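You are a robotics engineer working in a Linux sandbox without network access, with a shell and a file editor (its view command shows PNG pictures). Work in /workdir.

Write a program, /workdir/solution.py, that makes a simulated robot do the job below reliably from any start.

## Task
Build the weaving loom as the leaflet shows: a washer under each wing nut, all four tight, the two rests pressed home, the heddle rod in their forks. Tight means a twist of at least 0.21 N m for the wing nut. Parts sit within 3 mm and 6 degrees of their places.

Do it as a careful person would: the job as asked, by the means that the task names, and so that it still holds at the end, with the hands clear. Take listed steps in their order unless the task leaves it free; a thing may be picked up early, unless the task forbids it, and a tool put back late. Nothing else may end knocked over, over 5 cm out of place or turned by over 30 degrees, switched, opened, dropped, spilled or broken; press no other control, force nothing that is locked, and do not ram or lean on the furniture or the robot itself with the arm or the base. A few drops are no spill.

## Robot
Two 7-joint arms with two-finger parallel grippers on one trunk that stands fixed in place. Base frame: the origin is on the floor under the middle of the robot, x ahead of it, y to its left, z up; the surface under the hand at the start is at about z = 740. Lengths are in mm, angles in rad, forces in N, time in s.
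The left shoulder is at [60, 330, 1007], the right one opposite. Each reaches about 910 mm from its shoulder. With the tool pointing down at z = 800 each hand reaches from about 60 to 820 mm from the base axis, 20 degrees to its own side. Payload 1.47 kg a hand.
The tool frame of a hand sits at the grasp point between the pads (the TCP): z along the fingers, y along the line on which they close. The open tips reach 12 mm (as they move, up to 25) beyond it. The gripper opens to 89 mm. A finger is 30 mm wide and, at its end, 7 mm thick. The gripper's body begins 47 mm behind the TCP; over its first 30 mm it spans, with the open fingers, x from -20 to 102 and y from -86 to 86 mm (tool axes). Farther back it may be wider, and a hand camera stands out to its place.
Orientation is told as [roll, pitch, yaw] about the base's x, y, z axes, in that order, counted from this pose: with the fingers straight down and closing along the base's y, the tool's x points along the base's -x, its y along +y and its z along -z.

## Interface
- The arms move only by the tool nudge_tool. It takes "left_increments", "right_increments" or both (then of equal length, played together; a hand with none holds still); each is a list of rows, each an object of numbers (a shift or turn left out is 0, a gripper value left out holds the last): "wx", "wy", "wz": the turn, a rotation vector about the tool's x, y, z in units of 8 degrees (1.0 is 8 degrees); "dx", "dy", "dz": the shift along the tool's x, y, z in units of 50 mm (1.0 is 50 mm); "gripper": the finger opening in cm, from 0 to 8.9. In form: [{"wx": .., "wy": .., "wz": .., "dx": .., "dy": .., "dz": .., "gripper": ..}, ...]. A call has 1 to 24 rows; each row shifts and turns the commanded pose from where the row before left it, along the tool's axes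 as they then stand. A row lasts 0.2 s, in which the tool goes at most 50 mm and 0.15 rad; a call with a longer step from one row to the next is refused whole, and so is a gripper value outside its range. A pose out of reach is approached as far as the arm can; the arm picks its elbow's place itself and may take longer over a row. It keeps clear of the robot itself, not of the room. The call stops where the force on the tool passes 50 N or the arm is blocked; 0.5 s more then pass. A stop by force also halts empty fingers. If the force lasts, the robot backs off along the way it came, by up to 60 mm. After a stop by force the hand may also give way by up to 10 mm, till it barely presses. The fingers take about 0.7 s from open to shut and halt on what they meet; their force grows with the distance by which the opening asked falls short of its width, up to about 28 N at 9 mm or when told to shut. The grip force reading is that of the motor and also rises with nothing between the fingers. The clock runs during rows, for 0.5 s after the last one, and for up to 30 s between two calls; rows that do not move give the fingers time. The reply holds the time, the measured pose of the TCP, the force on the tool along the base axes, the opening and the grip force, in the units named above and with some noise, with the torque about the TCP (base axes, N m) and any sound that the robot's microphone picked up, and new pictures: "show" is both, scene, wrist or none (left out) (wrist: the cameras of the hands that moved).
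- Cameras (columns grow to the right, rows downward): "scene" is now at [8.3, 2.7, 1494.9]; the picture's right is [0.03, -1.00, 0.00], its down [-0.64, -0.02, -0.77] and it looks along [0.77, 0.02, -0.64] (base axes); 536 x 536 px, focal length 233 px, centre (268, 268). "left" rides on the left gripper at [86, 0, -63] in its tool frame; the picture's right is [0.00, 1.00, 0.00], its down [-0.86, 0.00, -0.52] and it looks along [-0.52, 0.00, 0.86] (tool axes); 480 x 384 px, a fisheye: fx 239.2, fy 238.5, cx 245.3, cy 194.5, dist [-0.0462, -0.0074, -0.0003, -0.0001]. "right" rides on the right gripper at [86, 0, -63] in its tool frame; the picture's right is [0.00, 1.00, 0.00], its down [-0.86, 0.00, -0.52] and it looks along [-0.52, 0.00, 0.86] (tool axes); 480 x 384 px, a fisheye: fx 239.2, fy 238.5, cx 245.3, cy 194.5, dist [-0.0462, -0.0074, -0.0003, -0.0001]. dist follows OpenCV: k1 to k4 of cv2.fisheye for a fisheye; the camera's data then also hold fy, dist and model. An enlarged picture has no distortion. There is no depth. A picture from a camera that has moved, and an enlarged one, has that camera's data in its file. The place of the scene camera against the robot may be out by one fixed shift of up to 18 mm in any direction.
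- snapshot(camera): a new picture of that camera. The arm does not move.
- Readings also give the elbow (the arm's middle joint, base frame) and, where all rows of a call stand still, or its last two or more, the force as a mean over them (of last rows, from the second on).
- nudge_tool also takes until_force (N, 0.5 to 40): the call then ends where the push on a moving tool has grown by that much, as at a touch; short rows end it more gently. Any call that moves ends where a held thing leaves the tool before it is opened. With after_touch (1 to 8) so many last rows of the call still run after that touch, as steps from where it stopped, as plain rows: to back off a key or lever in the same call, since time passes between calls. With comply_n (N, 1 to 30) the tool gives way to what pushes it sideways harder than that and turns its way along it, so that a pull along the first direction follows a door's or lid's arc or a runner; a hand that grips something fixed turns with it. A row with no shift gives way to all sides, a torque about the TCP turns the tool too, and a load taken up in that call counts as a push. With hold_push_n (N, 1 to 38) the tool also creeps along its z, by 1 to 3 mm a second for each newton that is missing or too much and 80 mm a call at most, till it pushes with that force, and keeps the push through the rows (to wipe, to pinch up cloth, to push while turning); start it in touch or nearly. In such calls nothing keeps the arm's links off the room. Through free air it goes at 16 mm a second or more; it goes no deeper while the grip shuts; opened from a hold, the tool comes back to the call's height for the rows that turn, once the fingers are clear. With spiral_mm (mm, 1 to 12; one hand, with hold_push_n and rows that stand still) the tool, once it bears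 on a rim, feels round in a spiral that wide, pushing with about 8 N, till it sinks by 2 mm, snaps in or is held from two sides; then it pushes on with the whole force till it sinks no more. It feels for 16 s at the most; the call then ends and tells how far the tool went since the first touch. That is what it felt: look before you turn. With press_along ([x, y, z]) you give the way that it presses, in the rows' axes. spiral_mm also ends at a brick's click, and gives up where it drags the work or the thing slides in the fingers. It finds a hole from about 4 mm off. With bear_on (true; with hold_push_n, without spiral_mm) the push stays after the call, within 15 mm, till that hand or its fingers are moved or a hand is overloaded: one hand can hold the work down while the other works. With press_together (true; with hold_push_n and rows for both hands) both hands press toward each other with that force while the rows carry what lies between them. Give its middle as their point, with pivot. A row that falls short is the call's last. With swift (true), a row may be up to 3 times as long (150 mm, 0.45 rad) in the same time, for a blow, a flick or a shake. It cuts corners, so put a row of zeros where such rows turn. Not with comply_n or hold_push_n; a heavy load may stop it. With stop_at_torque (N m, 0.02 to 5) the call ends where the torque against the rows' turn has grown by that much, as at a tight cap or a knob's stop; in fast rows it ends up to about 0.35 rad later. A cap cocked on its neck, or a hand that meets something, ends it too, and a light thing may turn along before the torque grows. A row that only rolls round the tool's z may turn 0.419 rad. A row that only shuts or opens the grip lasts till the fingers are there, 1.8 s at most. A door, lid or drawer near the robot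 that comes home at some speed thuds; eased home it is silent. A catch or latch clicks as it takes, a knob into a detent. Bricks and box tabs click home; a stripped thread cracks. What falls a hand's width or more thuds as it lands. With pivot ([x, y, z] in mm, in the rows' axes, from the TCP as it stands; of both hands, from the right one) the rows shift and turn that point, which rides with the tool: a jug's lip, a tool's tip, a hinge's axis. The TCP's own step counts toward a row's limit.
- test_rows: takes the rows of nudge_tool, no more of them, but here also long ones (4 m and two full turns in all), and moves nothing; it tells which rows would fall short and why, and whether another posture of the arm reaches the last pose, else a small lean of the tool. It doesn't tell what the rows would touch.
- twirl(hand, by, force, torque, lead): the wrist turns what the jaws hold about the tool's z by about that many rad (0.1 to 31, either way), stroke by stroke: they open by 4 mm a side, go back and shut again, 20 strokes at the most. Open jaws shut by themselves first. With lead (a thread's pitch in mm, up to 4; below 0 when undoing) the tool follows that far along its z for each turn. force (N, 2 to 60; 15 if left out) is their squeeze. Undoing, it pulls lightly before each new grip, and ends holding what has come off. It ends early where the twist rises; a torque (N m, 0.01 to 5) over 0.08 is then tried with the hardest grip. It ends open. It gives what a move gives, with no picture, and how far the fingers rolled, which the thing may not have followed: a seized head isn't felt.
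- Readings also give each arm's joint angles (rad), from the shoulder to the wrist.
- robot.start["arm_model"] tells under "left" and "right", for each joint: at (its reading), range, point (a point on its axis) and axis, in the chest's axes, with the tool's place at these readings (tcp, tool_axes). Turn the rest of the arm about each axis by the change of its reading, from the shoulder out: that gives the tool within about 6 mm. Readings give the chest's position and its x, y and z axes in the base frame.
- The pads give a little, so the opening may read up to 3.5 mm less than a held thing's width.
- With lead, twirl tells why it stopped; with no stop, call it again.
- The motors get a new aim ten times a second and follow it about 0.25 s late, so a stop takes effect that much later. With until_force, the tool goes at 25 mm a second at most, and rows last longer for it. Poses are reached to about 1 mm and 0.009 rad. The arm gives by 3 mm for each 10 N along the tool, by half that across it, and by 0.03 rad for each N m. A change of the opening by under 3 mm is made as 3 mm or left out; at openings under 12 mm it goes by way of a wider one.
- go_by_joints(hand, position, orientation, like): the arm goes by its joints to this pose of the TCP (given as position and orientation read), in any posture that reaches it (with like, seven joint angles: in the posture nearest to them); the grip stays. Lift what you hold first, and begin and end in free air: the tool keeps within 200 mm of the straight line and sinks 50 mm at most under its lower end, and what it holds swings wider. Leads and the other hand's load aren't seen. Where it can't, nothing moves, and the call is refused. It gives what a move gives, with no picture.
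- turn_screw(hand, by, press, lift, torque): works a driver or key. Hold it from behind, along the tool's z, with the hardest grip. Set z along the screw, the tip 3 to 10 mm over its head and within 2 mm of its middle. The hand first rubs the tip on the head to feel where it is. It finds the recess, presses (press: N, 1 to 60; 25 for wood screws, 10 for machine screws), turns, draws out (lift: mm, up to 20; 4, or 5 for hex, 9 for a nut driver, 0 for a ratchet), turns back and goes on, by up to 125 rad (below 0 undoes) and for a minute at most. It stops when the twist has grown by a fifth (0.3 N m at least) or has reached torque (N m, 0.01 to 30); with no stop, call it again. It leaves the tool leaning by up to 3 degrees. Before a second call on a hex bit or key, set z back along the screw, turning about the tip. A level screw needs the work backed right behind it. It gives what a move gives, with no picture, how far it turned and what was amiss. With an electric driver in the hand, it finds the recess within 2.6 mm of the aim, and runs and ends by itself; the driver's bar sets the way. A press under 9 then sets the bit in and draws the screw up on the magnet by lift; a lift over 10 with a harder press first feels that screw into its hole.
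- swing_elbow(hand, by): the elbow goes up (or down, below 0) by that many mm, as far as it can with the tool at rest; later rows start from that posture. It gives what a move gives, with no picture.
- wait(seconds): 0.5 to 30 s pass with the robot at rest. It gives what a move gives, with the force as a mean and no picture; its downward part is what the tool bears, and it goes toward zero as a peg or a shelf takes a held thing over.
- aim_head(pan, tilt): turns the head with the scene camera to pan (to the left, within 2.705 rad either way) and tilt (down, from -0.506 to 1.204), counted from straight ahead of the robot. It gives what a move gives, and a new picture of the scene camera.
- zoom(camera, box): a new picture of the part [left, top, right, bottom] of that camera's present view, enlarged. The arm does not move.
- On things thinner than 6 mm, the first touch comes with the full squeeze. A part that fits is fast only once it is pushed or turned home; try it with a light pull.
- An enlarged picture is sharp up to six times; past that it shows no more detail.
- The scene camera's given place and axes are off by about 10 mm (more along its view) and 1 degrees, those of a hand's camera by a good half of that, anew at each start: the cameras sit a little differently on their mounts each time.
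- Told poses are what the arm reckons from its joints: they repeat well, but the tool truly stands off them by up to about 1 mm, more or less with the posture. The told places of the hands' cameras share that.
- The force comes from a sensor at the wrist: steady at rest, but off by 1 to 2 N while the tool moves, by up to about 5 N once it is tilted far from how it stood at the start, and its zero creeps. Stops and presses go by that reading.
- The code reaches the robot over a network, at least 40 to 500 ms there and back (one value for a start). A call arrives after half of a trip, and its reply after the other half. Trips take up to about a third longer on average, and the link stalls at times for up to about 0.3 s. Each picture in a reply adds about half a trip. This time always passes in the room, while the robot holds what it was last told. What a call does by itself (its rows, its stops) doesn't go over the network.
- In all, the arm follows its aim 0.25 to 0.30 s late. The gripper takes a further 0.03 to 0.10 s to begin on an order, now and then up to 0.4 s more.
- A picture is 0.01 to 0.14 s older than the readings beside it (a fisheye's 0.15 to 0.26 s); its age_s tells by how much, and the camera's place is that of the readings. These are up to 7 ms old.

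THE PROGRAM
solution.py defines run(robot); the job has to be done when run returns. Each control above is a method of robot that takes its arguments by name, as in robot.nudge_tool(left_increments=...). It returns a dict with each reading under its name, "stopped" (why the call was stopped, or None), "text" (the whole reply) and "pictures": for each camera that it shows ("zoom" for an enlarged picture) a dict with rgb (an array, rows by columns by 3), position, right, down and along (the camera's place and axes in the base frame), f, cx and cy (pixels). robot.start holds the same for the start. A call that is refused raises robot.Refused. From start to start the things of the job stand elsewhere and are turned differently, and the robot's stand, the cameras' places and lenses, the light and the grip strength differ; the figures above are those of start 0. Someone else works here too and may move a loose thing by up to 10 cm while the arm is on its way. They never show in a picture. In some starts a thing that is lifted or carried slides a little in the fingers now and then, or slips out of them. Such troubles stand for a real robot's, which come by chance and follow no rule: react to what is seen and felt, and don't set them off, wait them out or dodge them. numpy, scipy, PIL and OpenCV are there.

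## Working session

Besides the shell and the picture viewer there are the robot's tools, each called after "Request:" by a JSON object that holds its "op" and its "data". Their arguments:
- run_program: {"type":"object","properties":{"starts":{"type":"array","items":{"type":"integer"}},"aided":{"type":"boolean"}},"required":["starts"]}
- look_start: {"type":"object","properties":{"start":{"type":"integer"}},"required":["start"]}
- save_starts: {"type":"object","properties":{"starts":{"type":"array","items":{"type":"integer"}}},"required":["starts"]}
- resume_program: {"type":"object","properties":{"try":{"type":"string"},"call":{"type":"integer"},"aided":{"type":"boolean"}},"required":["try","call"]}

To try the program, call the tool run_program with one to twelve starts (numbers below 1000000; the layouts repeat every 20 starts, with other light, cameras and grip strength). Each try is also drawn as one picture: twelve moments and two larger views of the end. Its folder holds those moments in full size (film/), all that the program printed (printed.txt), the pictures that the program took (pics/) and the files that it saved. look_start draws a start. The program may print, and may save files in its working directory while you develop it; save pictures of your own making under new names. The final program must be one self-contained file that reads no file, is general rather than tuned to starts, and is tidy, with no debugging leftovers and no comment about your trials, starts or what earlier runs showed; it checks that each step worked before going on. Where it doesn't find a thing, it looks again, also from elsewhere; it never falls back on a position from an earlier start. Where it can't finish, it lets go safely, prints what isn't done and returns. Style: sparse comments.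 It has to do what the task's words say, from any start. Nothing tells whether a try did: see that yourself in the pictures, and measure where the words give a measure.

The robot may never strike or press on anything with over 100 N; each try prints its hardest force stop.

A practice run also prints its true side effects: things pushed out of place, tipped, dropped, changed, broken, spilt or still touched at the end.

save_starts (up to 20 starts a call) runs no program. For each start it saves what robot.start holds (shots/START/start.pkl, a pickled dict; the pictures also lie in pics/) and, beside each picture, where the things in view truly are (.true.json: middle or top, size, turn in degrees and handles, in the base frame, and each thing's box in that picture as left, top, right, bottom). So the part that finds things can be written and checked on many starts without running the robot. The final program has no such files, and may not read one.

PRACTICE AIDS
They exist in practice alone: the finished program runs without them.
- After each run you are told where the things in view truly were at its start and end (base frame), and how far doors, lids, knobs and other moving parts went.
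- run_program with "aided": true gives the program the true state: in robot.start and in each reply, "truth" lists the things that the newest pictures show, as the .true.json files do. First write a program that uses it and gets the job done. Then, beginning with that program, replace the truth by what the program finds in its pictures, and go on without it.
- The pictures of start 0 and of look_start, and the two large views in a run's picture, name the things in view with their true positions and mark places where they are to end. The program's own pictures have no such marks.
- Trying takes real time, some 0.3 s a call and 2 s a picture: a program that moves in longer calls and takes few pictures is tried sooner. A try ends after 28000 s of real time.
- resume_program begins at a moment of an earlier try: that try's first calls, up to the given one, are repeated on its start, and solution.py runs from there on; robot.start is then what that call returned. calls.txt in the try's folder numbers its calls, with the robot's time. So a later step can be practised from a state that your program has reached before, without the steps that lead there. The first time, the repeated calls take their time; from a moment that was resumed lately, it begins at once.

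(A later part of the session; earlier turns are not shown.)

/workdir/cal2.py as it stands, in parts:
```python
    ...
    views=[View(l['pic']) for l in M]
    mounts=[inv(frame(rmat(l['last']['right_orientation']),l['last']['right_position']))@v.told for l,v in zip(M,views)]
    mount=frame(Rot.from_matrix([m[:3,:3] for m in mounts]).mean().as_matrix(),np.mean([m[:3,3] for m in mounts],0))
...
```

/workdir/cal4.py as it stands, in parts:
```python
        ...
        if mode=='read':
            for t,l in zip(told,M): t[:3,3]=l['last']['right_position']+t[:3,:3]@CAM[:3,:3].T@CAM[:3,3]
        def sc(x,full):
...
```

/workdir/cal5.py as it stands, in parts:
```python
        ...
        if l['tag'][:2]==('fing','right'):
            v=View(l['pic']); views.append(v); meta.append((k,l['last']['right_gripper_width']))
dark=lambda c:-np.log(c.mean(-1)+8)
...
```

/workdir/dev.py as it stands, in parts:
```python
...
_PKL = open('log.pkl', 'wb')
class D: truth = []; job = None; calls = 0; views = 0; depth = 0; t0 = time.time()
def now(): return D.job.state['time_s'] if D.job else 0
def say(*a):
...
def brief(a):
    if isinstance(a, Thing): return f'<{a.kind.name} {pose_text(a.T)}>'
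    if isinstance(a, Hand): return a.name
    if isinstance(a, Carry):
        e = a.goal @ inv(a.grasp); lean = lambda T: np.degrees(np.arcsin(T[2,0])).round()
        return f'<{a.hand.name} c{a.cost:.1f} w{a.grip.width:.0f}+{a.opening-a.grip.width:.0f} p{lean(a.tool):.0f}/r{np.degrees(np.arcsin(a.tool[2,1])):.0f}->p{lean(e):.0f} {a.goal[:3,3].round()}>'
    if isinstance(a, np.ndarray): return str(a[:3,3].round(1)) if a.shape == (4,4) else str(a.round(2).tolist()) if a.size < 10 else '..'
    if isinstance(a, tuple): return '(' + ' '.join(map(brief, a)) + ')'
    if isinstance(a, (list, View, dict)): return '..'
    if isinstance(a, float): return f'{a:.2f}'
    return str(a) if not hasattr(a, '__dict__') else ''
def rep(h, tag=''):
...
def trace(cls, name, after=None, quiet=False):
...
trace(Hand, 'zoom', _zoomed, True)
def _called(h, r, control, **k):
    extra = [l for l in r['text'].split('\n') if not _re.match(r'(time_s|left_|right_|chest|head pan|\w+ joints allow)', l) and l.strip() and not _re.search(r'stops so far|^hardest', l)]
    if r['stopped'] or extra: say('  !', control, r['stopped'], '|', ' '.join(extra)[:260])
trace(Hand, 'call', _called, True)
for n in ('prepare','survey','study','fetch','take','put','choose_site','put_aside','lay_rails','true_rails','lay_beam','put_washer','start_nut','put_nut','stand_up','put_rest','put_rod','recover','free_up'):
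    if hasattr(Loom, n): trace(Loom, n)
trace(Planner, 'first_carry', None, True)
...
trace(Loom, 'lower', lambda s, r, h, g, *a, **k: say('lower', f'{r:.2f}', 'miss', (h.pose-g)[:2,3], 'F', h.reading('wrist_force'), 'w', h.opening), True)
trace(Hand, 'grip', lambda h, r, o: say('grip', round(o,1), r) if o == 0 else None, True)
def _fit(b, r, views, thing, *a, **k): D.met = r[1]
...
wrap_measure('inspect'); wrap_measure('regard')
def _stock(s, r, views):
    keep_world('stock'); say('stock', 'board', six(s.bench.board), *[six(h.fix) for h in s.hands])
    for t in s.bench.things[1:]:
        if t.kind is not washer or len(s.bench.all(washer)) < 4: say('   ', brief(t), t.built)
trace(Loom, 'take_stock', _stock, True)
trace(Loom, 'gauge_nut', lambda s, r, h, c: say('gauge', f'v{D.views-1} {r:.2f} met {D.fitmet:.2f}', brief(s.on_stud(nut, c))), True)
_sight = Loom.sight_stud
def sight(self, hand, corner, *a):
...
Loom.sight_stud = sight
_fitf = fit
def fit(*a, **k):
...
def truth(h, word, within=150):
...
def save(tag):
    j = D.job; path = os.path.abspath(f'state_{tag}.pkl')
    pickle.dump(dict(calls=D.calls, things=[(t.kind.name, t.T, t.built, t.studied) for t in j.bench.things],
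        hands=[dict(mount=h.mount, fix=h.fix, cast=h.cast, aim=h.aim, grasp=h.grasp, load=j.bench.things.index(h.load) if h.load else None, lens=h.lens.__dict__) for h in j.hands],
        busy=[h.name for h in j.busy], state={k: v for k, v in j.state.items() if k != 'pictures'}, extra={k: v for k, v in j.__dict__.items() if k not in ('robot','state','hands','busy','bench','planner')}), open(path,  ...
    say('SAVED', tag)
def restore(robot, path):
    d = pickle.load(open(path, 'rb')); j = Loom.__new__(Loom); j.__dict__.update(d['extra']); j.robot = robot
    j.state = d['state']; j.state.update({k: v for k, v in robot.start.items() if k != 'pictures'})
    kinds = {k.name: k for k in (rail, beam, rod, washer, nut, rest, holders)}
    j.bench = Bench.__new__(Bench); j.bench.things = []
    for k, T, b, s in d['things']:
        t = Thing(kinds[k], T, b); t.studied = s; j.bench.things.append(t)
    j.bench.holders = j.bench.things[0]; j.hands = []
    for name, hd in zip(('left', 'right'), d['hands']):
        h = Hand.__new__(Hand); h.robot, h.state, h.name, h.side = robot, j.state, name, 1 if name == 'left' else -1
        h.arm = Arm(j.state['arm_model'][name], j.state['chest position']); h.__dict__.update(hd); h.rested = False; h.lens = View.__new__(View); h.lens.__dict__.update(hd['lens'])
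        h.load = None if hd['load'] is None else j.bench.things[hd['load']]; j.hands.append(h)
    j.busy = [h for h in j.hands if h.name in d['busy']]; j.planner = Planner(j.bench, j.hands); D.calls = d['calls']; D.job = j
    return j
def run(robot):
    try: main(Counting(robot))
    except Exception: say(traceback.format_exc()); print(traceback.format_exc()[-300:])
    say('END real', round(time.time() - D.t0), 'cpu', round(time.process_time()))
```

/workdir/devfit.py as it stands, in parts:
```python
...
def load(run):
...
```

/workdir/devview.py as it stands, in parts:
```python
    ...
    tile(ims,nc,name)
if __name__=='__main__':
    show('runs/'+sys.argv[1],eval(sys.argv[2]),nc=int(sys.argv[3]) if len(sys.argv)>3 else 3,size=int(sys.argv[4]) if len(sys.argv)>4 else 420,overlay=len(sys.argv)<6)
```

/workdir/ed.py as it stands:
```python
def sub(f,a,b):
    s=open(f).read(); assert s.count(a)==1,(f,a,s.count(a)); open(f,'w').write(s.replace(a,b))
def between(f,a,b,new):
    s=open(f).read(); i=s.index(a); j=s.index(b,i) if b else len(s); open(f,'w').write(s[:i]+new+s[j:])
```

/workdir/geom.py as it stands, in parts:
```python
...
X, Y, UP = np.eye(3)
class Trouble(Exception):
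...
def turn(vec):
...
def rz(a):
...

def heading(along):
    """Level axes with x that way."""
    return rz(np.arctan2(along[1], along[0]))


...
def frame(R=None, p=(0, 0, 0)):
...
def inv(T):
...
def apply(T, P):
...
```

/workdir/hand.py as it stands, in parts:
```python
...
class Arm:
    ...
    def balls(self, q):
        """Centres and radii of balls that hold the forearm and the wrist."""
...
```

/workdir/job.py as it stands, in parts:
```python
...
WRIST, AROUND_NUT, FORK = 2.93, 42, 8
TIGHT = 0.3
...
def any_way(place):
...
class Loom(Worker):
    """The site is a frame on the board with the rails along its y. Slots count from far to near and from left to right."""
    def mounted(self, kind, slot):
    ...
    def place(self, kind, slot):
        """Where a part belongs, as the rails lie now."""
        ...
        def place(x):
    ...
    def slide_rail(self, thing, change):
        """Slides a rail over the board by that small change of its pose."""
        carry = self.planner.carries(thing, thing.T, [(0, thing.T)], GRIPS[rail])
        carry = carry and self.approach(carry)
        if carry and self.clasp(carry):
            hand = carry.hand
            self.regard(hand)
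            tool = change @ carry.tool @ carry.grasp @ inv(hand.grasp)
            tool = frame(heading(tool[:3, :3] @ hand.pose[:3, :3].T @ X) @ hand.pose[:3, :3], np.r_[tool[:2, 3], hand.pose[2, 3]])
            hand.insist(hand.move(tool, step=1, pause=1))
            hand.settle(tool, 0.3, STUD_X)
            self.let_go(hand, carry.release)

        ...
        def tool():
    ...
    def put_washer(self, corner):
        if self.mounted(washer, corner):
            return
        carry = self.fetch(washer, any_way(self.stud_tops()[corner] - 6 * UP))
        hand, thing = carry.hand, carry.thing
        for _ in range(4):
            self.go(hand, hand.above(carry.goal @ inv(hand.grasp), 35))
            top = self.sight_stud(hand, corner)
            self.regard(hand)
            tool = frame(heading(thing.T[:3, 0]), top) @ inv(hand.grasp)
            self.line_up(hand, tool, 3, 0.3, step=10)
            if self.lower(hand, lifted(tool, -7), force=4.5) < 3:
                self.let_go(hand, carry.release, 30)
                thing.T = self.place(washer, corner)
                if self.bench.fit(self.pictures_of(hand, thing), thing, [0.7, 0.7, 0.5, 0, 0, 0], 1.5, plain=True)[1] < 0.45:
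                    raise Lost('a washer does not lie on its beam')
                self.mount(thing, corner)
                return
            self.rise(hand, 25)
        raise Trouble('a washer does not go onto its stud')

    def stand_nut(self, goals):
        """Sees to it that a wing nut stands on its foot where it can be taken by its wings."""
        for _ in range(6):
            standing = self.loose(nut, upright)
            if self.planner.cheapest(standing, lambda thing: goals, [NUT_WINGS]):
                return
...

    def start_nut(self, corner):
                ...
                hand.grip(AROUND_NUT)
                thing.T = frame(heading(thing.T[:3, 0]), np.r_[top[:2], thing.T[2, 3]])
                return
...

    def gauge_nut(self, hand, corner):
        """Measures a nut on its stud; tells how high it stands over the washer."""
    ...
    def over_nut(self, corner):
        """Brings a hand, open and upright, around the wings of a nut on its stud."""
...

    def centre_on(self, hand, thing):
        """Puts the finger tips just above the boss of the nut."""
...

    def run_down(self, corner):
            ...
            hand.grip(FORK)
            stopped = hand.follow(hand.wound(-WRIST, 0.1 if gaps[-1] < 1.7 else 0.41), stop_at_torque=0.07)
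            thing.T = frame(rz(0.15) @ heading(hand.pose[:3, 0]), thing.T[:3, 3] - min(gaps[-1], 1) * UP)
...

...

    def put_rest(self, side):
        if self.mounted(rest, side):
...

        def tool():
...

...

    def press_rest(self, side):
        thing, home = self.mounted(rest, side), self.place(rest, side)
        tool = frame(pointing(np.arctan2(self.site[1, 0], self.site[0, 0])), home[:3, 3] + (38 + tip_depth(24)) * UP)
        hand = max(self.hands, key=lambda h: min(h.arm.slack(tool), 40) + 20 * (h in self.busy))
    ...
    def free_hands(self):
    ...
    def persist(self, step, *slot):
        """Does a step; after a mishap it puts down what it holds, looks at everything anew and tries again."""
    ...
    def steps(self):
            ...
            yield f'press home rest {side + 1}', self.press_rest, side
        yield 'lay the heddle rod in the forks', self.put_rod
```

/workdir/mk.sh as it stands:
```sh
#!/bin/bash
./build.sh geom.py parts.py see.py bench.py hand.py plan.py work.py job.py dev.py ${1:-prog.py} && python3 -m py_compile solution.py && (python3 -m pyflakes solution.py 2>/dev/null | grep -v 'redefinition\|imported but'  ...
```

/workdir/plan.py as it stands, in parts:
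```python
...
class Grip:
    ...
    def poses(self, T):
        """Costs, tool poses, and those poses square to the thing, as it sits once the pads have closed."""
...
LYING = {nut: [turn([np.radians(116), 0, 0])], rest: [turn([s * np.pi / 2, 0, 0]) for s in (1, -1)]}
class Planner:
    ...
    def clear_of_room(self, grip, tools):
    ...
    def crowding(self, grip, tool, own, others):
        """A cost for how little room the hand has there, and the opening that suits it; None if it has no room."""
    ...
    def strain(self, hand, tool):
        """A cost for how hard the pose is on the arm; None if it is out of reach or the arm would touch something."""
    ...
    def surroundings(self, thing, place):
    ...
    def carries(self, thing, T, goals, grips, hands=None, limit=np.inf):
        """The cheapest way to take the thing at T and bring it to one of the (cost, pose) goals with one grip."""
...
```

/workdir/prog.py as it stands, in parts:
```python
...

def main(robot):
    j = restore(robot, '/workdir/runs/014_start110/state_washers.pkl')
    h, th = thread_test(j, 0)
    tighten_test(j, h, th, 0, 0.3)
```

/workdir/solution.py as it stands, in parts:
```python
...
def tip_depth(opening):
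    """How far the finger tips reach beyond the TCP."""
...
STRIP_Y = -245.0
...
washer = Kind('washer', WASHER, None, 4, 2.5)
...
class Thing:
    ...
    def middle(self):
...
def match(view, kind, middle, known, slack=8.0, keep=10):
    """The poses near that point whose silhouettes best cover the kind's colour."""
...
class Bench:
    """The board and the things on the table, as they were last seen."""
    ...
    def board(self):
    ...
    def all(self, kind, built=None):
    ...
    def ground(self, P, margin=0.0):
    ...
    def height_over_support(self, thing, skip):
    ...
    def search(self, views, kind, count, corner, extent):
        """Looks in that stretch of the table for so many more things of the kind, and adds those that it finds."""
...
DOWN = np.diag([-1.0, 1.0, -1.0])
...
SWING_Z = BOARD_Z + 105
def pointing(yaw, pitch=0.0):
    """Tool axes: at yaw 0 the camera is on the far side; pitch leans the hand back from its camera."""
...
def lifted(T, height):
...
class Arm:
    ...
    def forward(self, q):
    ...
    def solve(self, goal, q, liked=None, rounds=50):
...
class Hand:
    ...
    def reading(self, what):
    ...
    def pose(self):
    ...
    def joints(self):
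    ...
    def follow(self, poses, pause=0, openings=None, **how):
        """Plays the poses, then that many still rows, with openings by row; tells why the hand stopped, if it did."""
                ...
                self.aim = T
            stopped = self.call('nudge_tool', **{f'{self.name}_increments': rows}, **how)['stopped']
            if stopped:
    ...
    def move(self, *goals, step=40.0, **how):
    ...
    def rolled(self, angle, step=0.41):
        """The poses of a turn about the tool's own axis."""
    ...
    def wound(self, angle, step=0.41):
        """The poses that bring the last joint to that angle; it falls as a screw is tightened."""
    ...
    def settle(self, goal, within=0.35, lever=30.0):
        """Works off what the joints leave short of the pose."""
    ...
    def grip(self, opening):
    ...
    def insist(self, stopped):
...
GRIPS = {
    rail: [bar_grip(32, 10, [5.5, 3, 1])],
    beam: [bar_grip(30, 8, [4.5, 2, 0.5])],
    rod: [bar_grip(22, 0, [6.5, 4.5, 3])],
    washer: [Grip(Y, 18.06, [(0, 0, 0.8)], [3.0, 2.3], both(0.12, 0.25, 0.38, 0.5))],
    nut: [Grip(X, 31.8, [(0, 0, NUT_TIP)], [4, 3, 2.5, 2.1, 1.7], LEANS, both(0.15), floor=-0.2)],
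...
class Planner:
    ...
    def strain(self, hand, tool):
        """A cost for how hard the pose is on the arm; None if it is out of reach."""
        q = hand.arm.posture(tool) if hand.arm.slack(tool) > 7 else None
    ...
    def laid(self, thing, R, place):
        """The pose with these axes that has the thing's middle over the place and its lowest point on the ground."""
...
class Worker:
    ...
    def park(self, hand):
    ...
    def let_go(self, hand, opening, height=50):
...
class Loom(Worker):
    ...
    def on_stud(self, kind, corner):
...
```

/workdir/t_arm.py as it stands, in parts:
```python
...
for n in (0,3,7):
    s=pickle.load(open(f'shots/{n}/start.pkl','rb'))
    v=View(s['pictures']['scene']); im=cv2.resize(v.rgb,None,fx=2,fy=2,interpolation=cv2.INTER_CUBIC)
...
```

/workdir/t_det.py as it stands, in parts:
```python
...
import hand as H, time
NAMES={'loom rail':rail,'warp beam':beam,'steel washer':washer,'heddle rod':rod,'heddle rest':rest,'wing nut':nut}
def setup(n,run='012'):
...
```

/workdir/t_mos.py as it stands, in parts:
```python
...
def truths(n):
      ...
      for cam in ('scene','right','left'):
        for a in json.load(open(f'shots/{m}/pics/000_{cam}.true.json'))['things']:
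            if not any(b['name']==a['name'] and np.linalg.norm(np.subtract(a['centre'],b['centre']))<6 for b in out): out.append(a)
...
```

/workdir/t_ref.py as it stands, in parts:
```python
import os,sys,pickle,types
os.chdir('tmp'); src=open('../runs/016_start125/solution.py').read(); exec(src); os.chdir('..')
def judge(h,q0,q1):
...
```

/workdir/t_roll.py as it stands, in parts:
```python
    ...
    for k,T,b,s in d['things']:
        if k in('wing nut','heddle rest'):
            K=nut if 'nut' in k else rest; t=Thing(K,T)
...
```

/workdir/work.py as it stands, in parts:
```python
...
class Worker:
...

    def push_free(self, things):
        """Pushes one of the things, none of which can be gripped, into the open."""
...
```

```bash
cd /workdir && python3 - <<'E'
from ed import *
between('job.py','    def centre_on','    def put_rest','''    def align_with(self, hand, corner, low):
        """Turns the open hand along the wings, with its last joint from that angle up; tells the nut's height."""
        thing = self.mounted(nut, corner)

        def wind():
            aligned = hand.joints[6] - yaw_of(hand.pose) + yaw_of(thing.T)
            angle = min(low + (aligned - low) % np.pi, WRIST)
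            if abs(angle - hand.joints[6]) > 0.05:
                hand.insist(hand.follow(hand.wound(angle), pause=2))

        wind()
        gap = self.gauge_nut(hand, corner)
        wind()
        hand.settle(frame(pointing(yaw_of(hand.aim)), thing.T[:3, 3] + (10.5 + tip_depth(FORK)) * UP), 0.6)
        return gap

    def run_down(self, corner):
        """Spins the nut down with the fingers loosely astride its wings, until it bears on the washer."""
        thing, hand = self.mounted(nut, corner), self.over_nut(corner)
        gaps = []
        for _ in range(20):
            far = thing.T[2, 3] - self.place(nut, corner)[2, 3] > 1.7
            gaps.append(self.align_with(hand, corner, WRIST - np.pi + (0.6 if far else 0.1)))
            hand.grip(FORK)
            stopped = hand.follow(hand.wound(-WRIST, 0.41 if gaps[-1] > 1.7 else 0.1), stop_at_torque=0.07)
            thing.T = frame(rz(yaw_of(hand.pose) + 0.15), thing.T[:3, 3] - np.clip(gaps[-1], 0, 1) * UP)
            hand.aim = hand.pose
            hand.grip(AROUND_NUT)
            if stopped and self.gauge_nut(hand, corner) < 0.7:
                return
            if len(gaps) > 4 and gaps[-1] > gaps[-5] - 0.8:
                break
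        raise Trouble('a wing nut does not run down its thread')

    def tighten(self, corner):
        thing, hand = self.mounted(nut, corner), self.over_nut(corner)
        self.align_with(hand, corner, -0.8)
        hand.grip(0)
        hand.follow([hand.aim] * 5, hold_push_n=20)
        hand.aim = hand.pose
        hand.follow([hand.aim] * 3)
        zero = hand.reading('ft_torque')[2]
        for _ in range(30):
            hand.insist(hand.follow(hand.rolled(0.04), pause=3))
            twist = hand.reading('ft_torque')[2] - zero
            if twist > TIGHT:
                break
        thing.T = frame(rz(yaw_of(hand.pose)), thing.T[:3, 3])
        hand.move(hand.pose, pause=1)
        self.let_go(hand, AROUND_NUT, 30)
        self.gauge_nut(hand, corner)
        if twist < TIGHT:
            raise Trouble('a wing nut does not get tight')

''')
sub('job.py',"pointing(np.arctan2(self.site[1, 0], self.site[0, 0]))","pointing(yaw_of(self.site))")
sub('job.py',"frame(heading(thing.T[:3, 0]), top)","frame(rz(yaw_of(thing.T)), top)")
sub('job.py',"frame(heading(thing.T[:3, 0]), np.r_","frame(rz(yaw_of(thing.T)), np.r_")
sub('job.py',"frame(heading(tool[:3, :3] @ hand.pose[:3, :3].T @ X) @ hand.pose[:3, :3]","frame(rz(yaw_of(tool @ inv(hand.pose))) @ hand.pose[:3, :3]")
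sub('geom.py','''def heading(along):''','''def yaw_of(T):
    return np.arctan2(T[1, 0], T[0, 0])


def heading(along):''')
s=open('dev.py').read()
s=s.replace("return f'<{a.hand.name} c{a.cost:.1f}","return f'<{a.thing.middle.round()} {a.hand.name} c{a.cost:.1f}")
s=s.replace("    if isinstance(a, Hand): return a.name\n","    if isinstance(a, (Hand, Kind)): return a.name\n")
a=s.index("def _called"); b=s.index("trace(Hand, 'call'")
s=s[:a]+'''def _called(h, r, control, **k):
    extra = [l for l in h.state['text'].split('\\n') if not _re.match(r'(time_s|left_|right_|chest|head pan|\\w+ joints allow|stopped in)', l) and l.strip() and not _re.search(r'stops so far|^hardest', l)]
    if r or extra: say('  !', control, r, '|', ' '.join(extra)[:260], 'q', h.joints.round(1).tolist() if 'lean' in str(r) or 'block' in str(r) else '')
    if 'hold_push_n' in k or 'stop_at_torque' in k or D.verbose: rep(h, '   ' + ' '.join(f'{a}={b}' for a, b in k.items() if 'incr' not in a))
'''+s[b:]
s=s.replace("class D: truth = [];","class D: verbose = False; met = fitmet = 0; truth = [];")
s=s.replace("""('prepare','survey','study','fetch','take','put','choose_site','put_aside','lay_rails','true_rails','lay_beam','put_washer','start_nut','put_nut','stand_up','put_rest','put_rod','recover','free_up')""","""('survey','study','clasp','put','put_aside','slide_rail','put_back','push_free')""")
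s=s.replace("trace(Hand, 'grip', lambda h, r, o: say('grip', round(o,1), r) if o == 0 else None, True)","trace(Hand, 'grip', lambda h, r, o: say('grip', round(o,1), h.opening) if h.opening > o + 1.5 or o < 9 and h.opening < 5 else None, True)")
s=s.replace("things=[(t.kind.name, t.T, t.built, t.studied) for","things=[(t.kind.name, t.T, t.built, t.studied, t.slot) for")
s=s.replace("    for k, T, b, s in d['things']:\n        t = Thing(kinds[k], T, b); t.studied = s;","    for k, T, b, s, slot in d['things']:\n        t = Thing(kinds[k], T, b); t.studied = s; t.slot = slot;")
s=s.replace("'busy','bench','planner')}","'busy','bench','planner','carry')}").replace("j.robot = robot\n","j.robot = robot; j.carry = None\n")
s=s.replace("def _stock(s, r, views):","""def _studied(s, r, thing):
    keep_world('study'); say('  ', f'v{D.views-2}', f'met {D.met:.2f}', *[brief(t) for t in s.bench.all(thing.kind) if np.linalg.norm(t.middle - thing.middle) < 2 * thing.kind.radius])
trace(Loom, 'study', _studied, True)
def _refit(self, views, point, *a):
    before = self.site
    try: return _refit0(self, views, point, *a)
    finally: say('refit', f'v{D.views-len(views)}', (apply(self.site @ inv(before), point) - point).round(1), f'{np.degrees(yaw_of(self.site @ inv(before))):.1f} met {D.fitmet:.2f}'); keep_world('refit')
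_refit0 = Loom.refit; Loom.refit = _refit
def print(*a, **k):
    say('PRINT', *a) if 'file' not in k else __builtins__['print'](*a, **k) if isinstance(__builtins__, dict) else __builtins__.print(*a, **k)
def _stock(s, r, views):""")
a=s.index("_sight = Loom"); b=s.index("_fitf = fit"); s=s[:a]+s[b:]
s=s.replace("lambda s, r, h, c: say('gauge', f'v{D.views-1} {r:.2f} met {D.fitmet:.2f}', brief(s.on_stud(nut, c)))","lambda s, r, h, c: (say('gauge', f'v{D.views-1} {r:.2f} met {D.fitmet:.2f}', brief(s.mounted(nut, c))), keep_world('gauge'))")
s=s.replace("print(traceback.format_exc()[-300:])","sys.stdout.write(traceback.format_exc()[-300:])")
open('dev.py','w').write(s)
open('prog.py','w').write('''
def main(robot):
    j = D.job = Loom(robot)
    for k, (words, step, *slot) in enumerate(j.steps()):
        say('STEP', k, words)
        D.verbose = 'tighten' in words or 'press' in words
        try: j.persist(step, *slot)
        except Trouble: sys.stdout.write('failed to ' + words); j.free_hands(); break
        save(k)
        if 'tighten' in words or 'rest' in words or 'run down' in words: truth(j.busy[0], 'nut|rail|beam|rest', 300)
    for h in j.busy: j.park(h)
''')
E
cat > dry.py <<'E'
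import os,sys,pickle,json,time
os.makedirs('tmp/dry',exist_ok=True); src=open('solution.py').read(); root=os.getcwd(); os.chdir('tmp/dry'); exec(compile(src,root+'/solution.py','exec')); os.chdir(root)
def truths(n):
    out=[]
    for m in [n%20]+[k for k in (20,21,40,1007) if k%20==n%20]:
      for cam in ('scene','right','left'):
        for a in json.load(open(f'shots/{m}/pics/000_{cam}.true.json'))['things']:
            if not any(b['name']==a['name'] and np.linalg.norm(np.subtract(a['centre'],b['centre']))<6 for b in out): out.append(a)
    return out
def true_world(n):
    tr=truths(n); r=[a for a in tr if a['name']=='heddle rod'][0]
    b=Bench.__new__(Bench); b.holders=Thing(holders,frame(p=[r['centre'][0]+10,r['centre'][1]+187,749.]),True); b.things=[b.holders]
    for a in tr:
        k={'loom rail':rail,'warp beam':beam,'heddle rod':rod,'wing nut':nut,'heddle rest':rest}.get(a['name'])
        if k:
            R=rz(np.radians(a['yaw']+180))@turn([-np.radians(a['tilt']),0,0]); t=Thing(k,frame(R,a['centre']-R@k.middle))
            h=b.height_over_support(t,())
            if abs(h)<1.5: t.T=lifted(t.T,-h)
            b.things.append(t)
    b.things+=[Thing(washer,b.board@frame(p=[x,STRIP_Y,8])) for x in (-120,-60,0,60)]
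    if n<10 and os.path.exists(f'runs/016_start12{n}/state_studied.pkl'):
        b.things=[t for t in b.things if t.kind is not nut]+[Thing(nut,T) for k,T,*_ in pickle.load(open(f'runs/016_start12{n}/state_studied.pkl','rb'))['things'] if k=='wing nut']
    for x in (-150,150,100):
        if len(b.all(nut))<4: b.things.append(Thing(nut,Planner(b,[]).laid(nut,LYING[nut][0],apply(b.board,[x,-300,0]))))
    return b
class Fake:
    class Refused(Exception): pass
    def __init__(s,n):
        s.start=pickle.load(open(f'shots/{n}/start.pkl','rb')); s.st=dict(s.start); s.t=0; s.strokes=0; s.twist=0; s.worst=99
        s.arm={h:Arm(s.start['arm_model'][h],s.start['chest position']) for h in ('left','right')}
        s.q={h:np.array(s.st[h+'_joint angles']) for h in s.arm}; s.aim={h:s.arm[h].forward(s.q[h])[0] for h in s.arm}
        for h in s.arm: s.tell(h)
        s.start=dict(s.st)
    def tell(s,h,stopped=None,text=''):
        T=s.arm[h].forward(s.q[h])[0]
        s.st.update({h+'_position':T[:3,3],h+'_orientation':Rot.from_matrix(T[:3,:3]@DOWN).as_euler('xyz'),h+'_joint angles':s.q[h],h+'_ft_torque':[0,0,s.twist],'time_s':s.t,'stopped':stopped,'text':text})
        return dict(s.st)
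    def check(s,h):
        if D.job and D.job.bench:
            c,r=s.arm[h].balls(s.q[h]); low=c[:,2]-r<SWING_Z
            if low.any():
                g=min([(t.gap(c[low])-r[low]).min() for t in D.job.bench.things if t is not D.job.hands[h=='right'].load]+[(c[:,2]-r-D.job.bench.ground(c)).min()])
                if g<3: say('ARM NEAR',round(g))
    def nudge_tool(s,**k):
        h='left' if 'left_increments' in k else 'right'; rows=k[h+'_increments']; text=''; stopped=None; s.t+=0.8
        assert 1<=len(rows)<=24
        for r in rows:
            d=np.array([r.get(a,0) for a in ('dx','dy','dz')])*50; w=np.array([r.get(a,0) for a in ('wx','wy','wz')])*np.radians(8); s.t+=0.2
            if np.linalg.norm(d)>50 or np.linalg.norm(w)>(0.419 if not d.any() and not w[:2].any() else 0.15): raise s.Refused(f'long row {r}')
            s.aim[h]=s.aim[h]@frame(turn(w),d); q=s.arm[h].solve(s.aim[h],s.q[h])
            if q is None: text='out of reach '+str(s.q[h].round(1)); s.aim[h]=s.arm[h].forward(s.q[h])[0]; break
            s.q[h]=q
            if abs(w[2]-0.04)<1e-3 and not d.any(): s.twist+=0.1
            if 'gripper' in r:
                o=r['gripper']*10; s.twist=0; s.t+=0.6
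                if getattr(D,'width',0) and o<D.width: o=D.width
                s.st[h+'_gripper_width']=o
        s.check(h)
        if 'stop_at_torque' in k and abs(w[2])<0.11: stopped='torque'
        return s.tell(h,stopped,text)
    def go_by_joints(s,hand,position,orientation,like):
        a,b=s.q[hand],np.array(like); p=np.array([s.arm[hand].forward(q)[0][:3,3] for q in np.linspace(a,b,30)])
        t=np.clip((p-p[0])@(p[-1]-p[0])/max((p[-1]-p[0])@(p[-1]-p[0]),1e-6),0,1); dev=np.linalg.norm(p-p[0]-t[:,None]*(p[-1]-p[0]),axis=1).max()
        if dev>190 or min(p[0,2],p[-1,2])-p[:,2].min()>45: say('REFUSED',dev); raise s.Refused('far')
        for q in np.linspace(a,b,8): s.q[hand]=q; s.check(hand)
        s.aim[hand]=s.arm[hand].forward(b)[0]; s.t+=1.5+np.abs(a-b).max()*1.2; D.jumps=getattr(D,'jumps',0)+1; return s.tell(hand)
def blank(h,*a):
    v=copy(h.lens); v.tool=h.pose; v.T=h.pose@h.mount; return v
Hand.zoom=blank
Bench.fit=lambda s,views,thing,*a,**k:(thing.T,1.0)
def bp(s,views,kind,middle,skip=(),guess=None,held=False,**k):
    t=Thing(kind,guess)
    if kind is nut and not held and guess[2,2]>0.68: t.T=D.job.planner.laid(nut,rz(yaw_of(guess)),t.middle)
    return t,1.0
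Bench.best_pose=bp
Bench.search=lambda s,views,kind,n,*a:(s.things.extend(D.group),D.group)[1]
_st=Loom.study
def study(s,thing):
    D.group=[t for t in s.bench.all(thing.kind,built=False) if not t.studied and np.linalg.norm(t.middle-thing.middle)<2*thing.kind.radius]; _st(s,thing)
Loom.study=study
def fit(place,spread,*a,**k): place(np.zeros(len(spread))); return np.zeros(len(spread)),1.0
def agreement(*a): return 1.0
_cl=Loom.clasp
def clasp(s,c):
    D.width=c.grip.width
    try: return _cl(s,c)
    finally: D.width=0
Loom.clasp=clasp
Loom.survey=lambda s:None
def save(k): pass
def keep_world(k): pass
def prepare(s): s.bench=true_world(D.n); s.planner=Planner(s.bench,s.hands); s.busy=list(s.hands); [setattr(h,'aim',h.pose) for h in s.hands]
Loom.prepare=prepare
if __name__=='__main__':
  for n in eval(sys.argv[1]):
    D.n=n; D.jumps=0; _LOG=open(f'tmp/dry/{n}.log','w'); t=time.process_time(); f=Fake(n)
    try: main(f)
    except Exception: sys.stdout.write(traceback.format_exc()[-900:])
    L=open(f'tmp/dry/{n}.log').read()
    sys.stdout.write(f"\n{n}: t {f.t:.0f} cpu {time.process_time()-t:.0f} jumps {D.jumps} "+' '.join(f'{w}:{L.count(w)}' for w in ('clasp','push_free','PRINT','REFUSED','ARM NEAR','out of reach') if L.count(w)))
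E
./mk.sh; timeout 550 python3 dry.py "[10]"
```

```text
failed to put on washer 4
10: t 254 cpu 115 jumps 18 clasp:8 push_free:5 PRINT:5
```

```bash
cd /workdir && grep -E 'STEP|first_carry|PRINT|push' tmp/dry/10.log | cut -c1-170 | head -50
```

```text
   0.0 #0 STEP 0 find the parts
   0.0 #0 STEP 1 choose the site
   0.0 #0 STEP 2 lay the rails
   0.0 #0 first_carry .. .. .. -> (<[719. 199. 773.] left c0.8 w32+14 p0/r0->p0 [726. 240. 749.]> True) 0.0s
  30.4 #0 first_carry .. .. .. -> (<[538. 267. 773.] left c0.8 w32+14 p0/r0->p-0 [542. 239. 749.]> True) 0.1s
  53.5 #0 STEP 3 lay the rails true
  98.9 #0 STEP 4 lay beam 1
  98.9 #0 first_carry .. .. .. -> (<[635. 471. 761.] left c0.7 w30+14 p0/r0->p0 [634. 357. 769.]> True) 0.2s
 126.6 #0 STEP 5 lay beam 2
 126.6 #0 first_carry .. .. .. -> (<[637. 589. 761.] left c0.8 w30+14 p0/r0->p0 [634. 121. 769.]> True) 0.1s
 158.6 #0 STEP 6 put on washer 1
 158.6 #0 first_carry .. .. .. -> (<[569. -75. 758.] left c0.7 w18+14 p0/r0->p0 [726. 357. 791.]> True) 0.6s
 187.7 #0 STEP 7 put on washer 2
 187.7 #0 first_carry .. .. .. -> (<[629. -75. 758.] left c0.8 w18+14 p0/r0->p0 [726. 121. 791.]> True) 0.7s
 216.6 #0 STEP 8 put on washer 3
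 216.6 #0 first_carry .. .. .. -> (<[749. -75. 758.] left c4.2 w18+14 p-29/r0->p-29 [542. 357. 791.]> True) 1.3s
 249.3 #0 STEP 9 put on washer 4
 249.3 #0 first_carry .. .. .. -> (None True) 12.6s
 249.3 #0 push_free ..
 249.3 #0 PRINT there is no way to take a washer
 249.3 #0 first_carry .. .. .. -> (None True) 11.3s
 249.3 #0 push_free ..
 249.3 #0 PRINT there is no way to take a washer
 249.3 #0 first_carry .. .. .. -> (None True) 11.4s
 249.3 #0 push_free ..
 249.3 #0 PRINT there is no way to take a washer
 249.3 #0 first_carry .. .. .. -> (None True) 12.0s
 249.3 #0 push_free ..
 249.3 #0 PRINT there is no way to take a washer
 249.3 #0 first_carry .. .. .. -> (None True) 13.4s
 249.3 #0 push_free ..
 249.3 #0 PRINT there is no way to take a washer
```

```bash
cd /workdir && cat > t_d.py <<'E'
exec(open('dry.py').read().split("if __name__")[0])
D.n=10; j=D.job=Loom(Fake(10)); j.prepare()
P=j.planner
for th in j.bench.all(washer):
    for h in j.hands:
        c=P.carries(th,th.T,any_way(np.array([542,121,791.])),GRIPS[washer],[h]); sys.stdout.write(f'{th.middle} {h.name} {brief(c)}\n')
th=j.bench.all(washer)[2]; g=GRIPS[washer][0]
for costs,tools,sq in g.poses(th.T):
    ok=P.clear_of_room(g,tools); k=0
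    sys.stdout.write(f"{costs[0]:.2f} {ok.sum()} {P.crowding(g,tools[k],th.points,P.surroundings(th,th.middle))} {P.strain(j.hands[1],tools[k])}\n")
E
python3 t_d.py
```

```text
[569.  -75.  757.8] left <[569. -75. 758.] left c0.7 w18+14 p0/r0->p0 [542. 121. 791.]>
[569.  -75.  757.8] right <[569. -75. 758.] right c0.7 w18+14 p0/r0->p0 [542. 121. 791.]>
[629.  -75.  757.8] left <[629. -75. 758.] left c0.8 w18+14 p0/r0->p0 [542. 121. 791.]>
[629.  -75.  757.8] right <[629. -75. 758.] right c0.6 w18+14 p0/r0->p0 [542. 121. 791.]>
[689.  -75.  757.8] left None
[689.  -75.  757.8] right None
[749.  -75.  757.8] left <[749. -75. 758.] left c2.1 w18+14 p-29/r0->p-29 [542. 121. 791.]>
[749.  -75.  757.8] right <[749. -75. 758.] right c1.0 w18+14 p7/r0->p7 [542. 121. 791.]>
0.00 10 None 0.39231961924355707
0.19 10 None 0.9042590424229195
0.19 10 None 0.2783107219519
0.40 5 None None
0.40 5 None 0.22395215147566244
0.61 4 None None
0.61 4 None 0.2298859480448905
0.80 4 None None
0.80 4 None 0.22644617484106272
0.00 10 None 0.06933365913205042
0.19 10 None 0.0629457221462643
0.19 10 None 0.4929175600477379
0.40 5 None 0.08836540974796002
0.40 5 None None
0.61 4 None 0.11800083914847065
0.61 4 None None
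0.80 4 None 0.1481471442815657
0.80 4 None None
```

```bash
cd /workdir && ls && wc -l *.py && cat mk.sh build.sh
```

```text
__pycache__
base.py
bench.py
build.sh
cal1.py
cal2.py
cal3.py
cal4.py
cal5.py
dev.py
devfit.py
devview.py
dry.py
ed.py
fing.py
fit_nut.py
fit_rest.py
geom.py
hand.py
job.py
kin.py
lg
mk.sh
mont.py
old
parts.py
pics
plan.py
prog.py
runs
see.py
shots
showlog.py
solution.py
start0
t_arm.py
t_cal.py
t_col.py
t_d.py
t_det.py
t_mos.py
t_nut.py
t_pin.py
t_plan.py
t_ref.py
t_roll.py
t_show.py
tmp
work.py
    63 base.py
   184 bench.py
    25 cal1.py
    25 cal2.py
    16 cal3.py
    26 cal4.py
    27 cal5.py
   130 dev.py
    71 devfit.py
    25 devview.py
   100 dry.py
     4 ed.py
    24 fing.py
    33 fit_nut.py
    37 fit_rest.py
   326 geom.py
   312 hand.py
   454 job.py
    23 kin.py
    18 mont.py
   115 parts.py
   238 plan.py
    11 prog.py
   139 see.py
    14 showlog.py
  2161 solution.py
    18 t_arm.py
    22 t_cal.py
    34 t_col.py
    10 t_d.py
    45 t_det.py
    30 t_mos.py
    15 t_nut.py
    17 t_pin.py
    24 t_plan.py
    14 t_ref.py
     9 t_roll.py
     6 t_show.py
   259 work.py
  5104 total
#!/bin/bash
./build.sh geom.py parts.py see.py bench.py hand.py plan.py work.py job.py dev.py ${1:-prog.py} && python3 -m py_compile solution.py && (python3 -m pyflakes solution.py 2>/dev/null | grep -v 'redefinition\|imported but' | head)
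#!/bin/bash
# usage: build.sh files...  -> solution.py
cat "$@" | grep -v '^from \(geom\|work\|bench\|parts\|hand\|see\|job\|plan\) import' > solution.py
```

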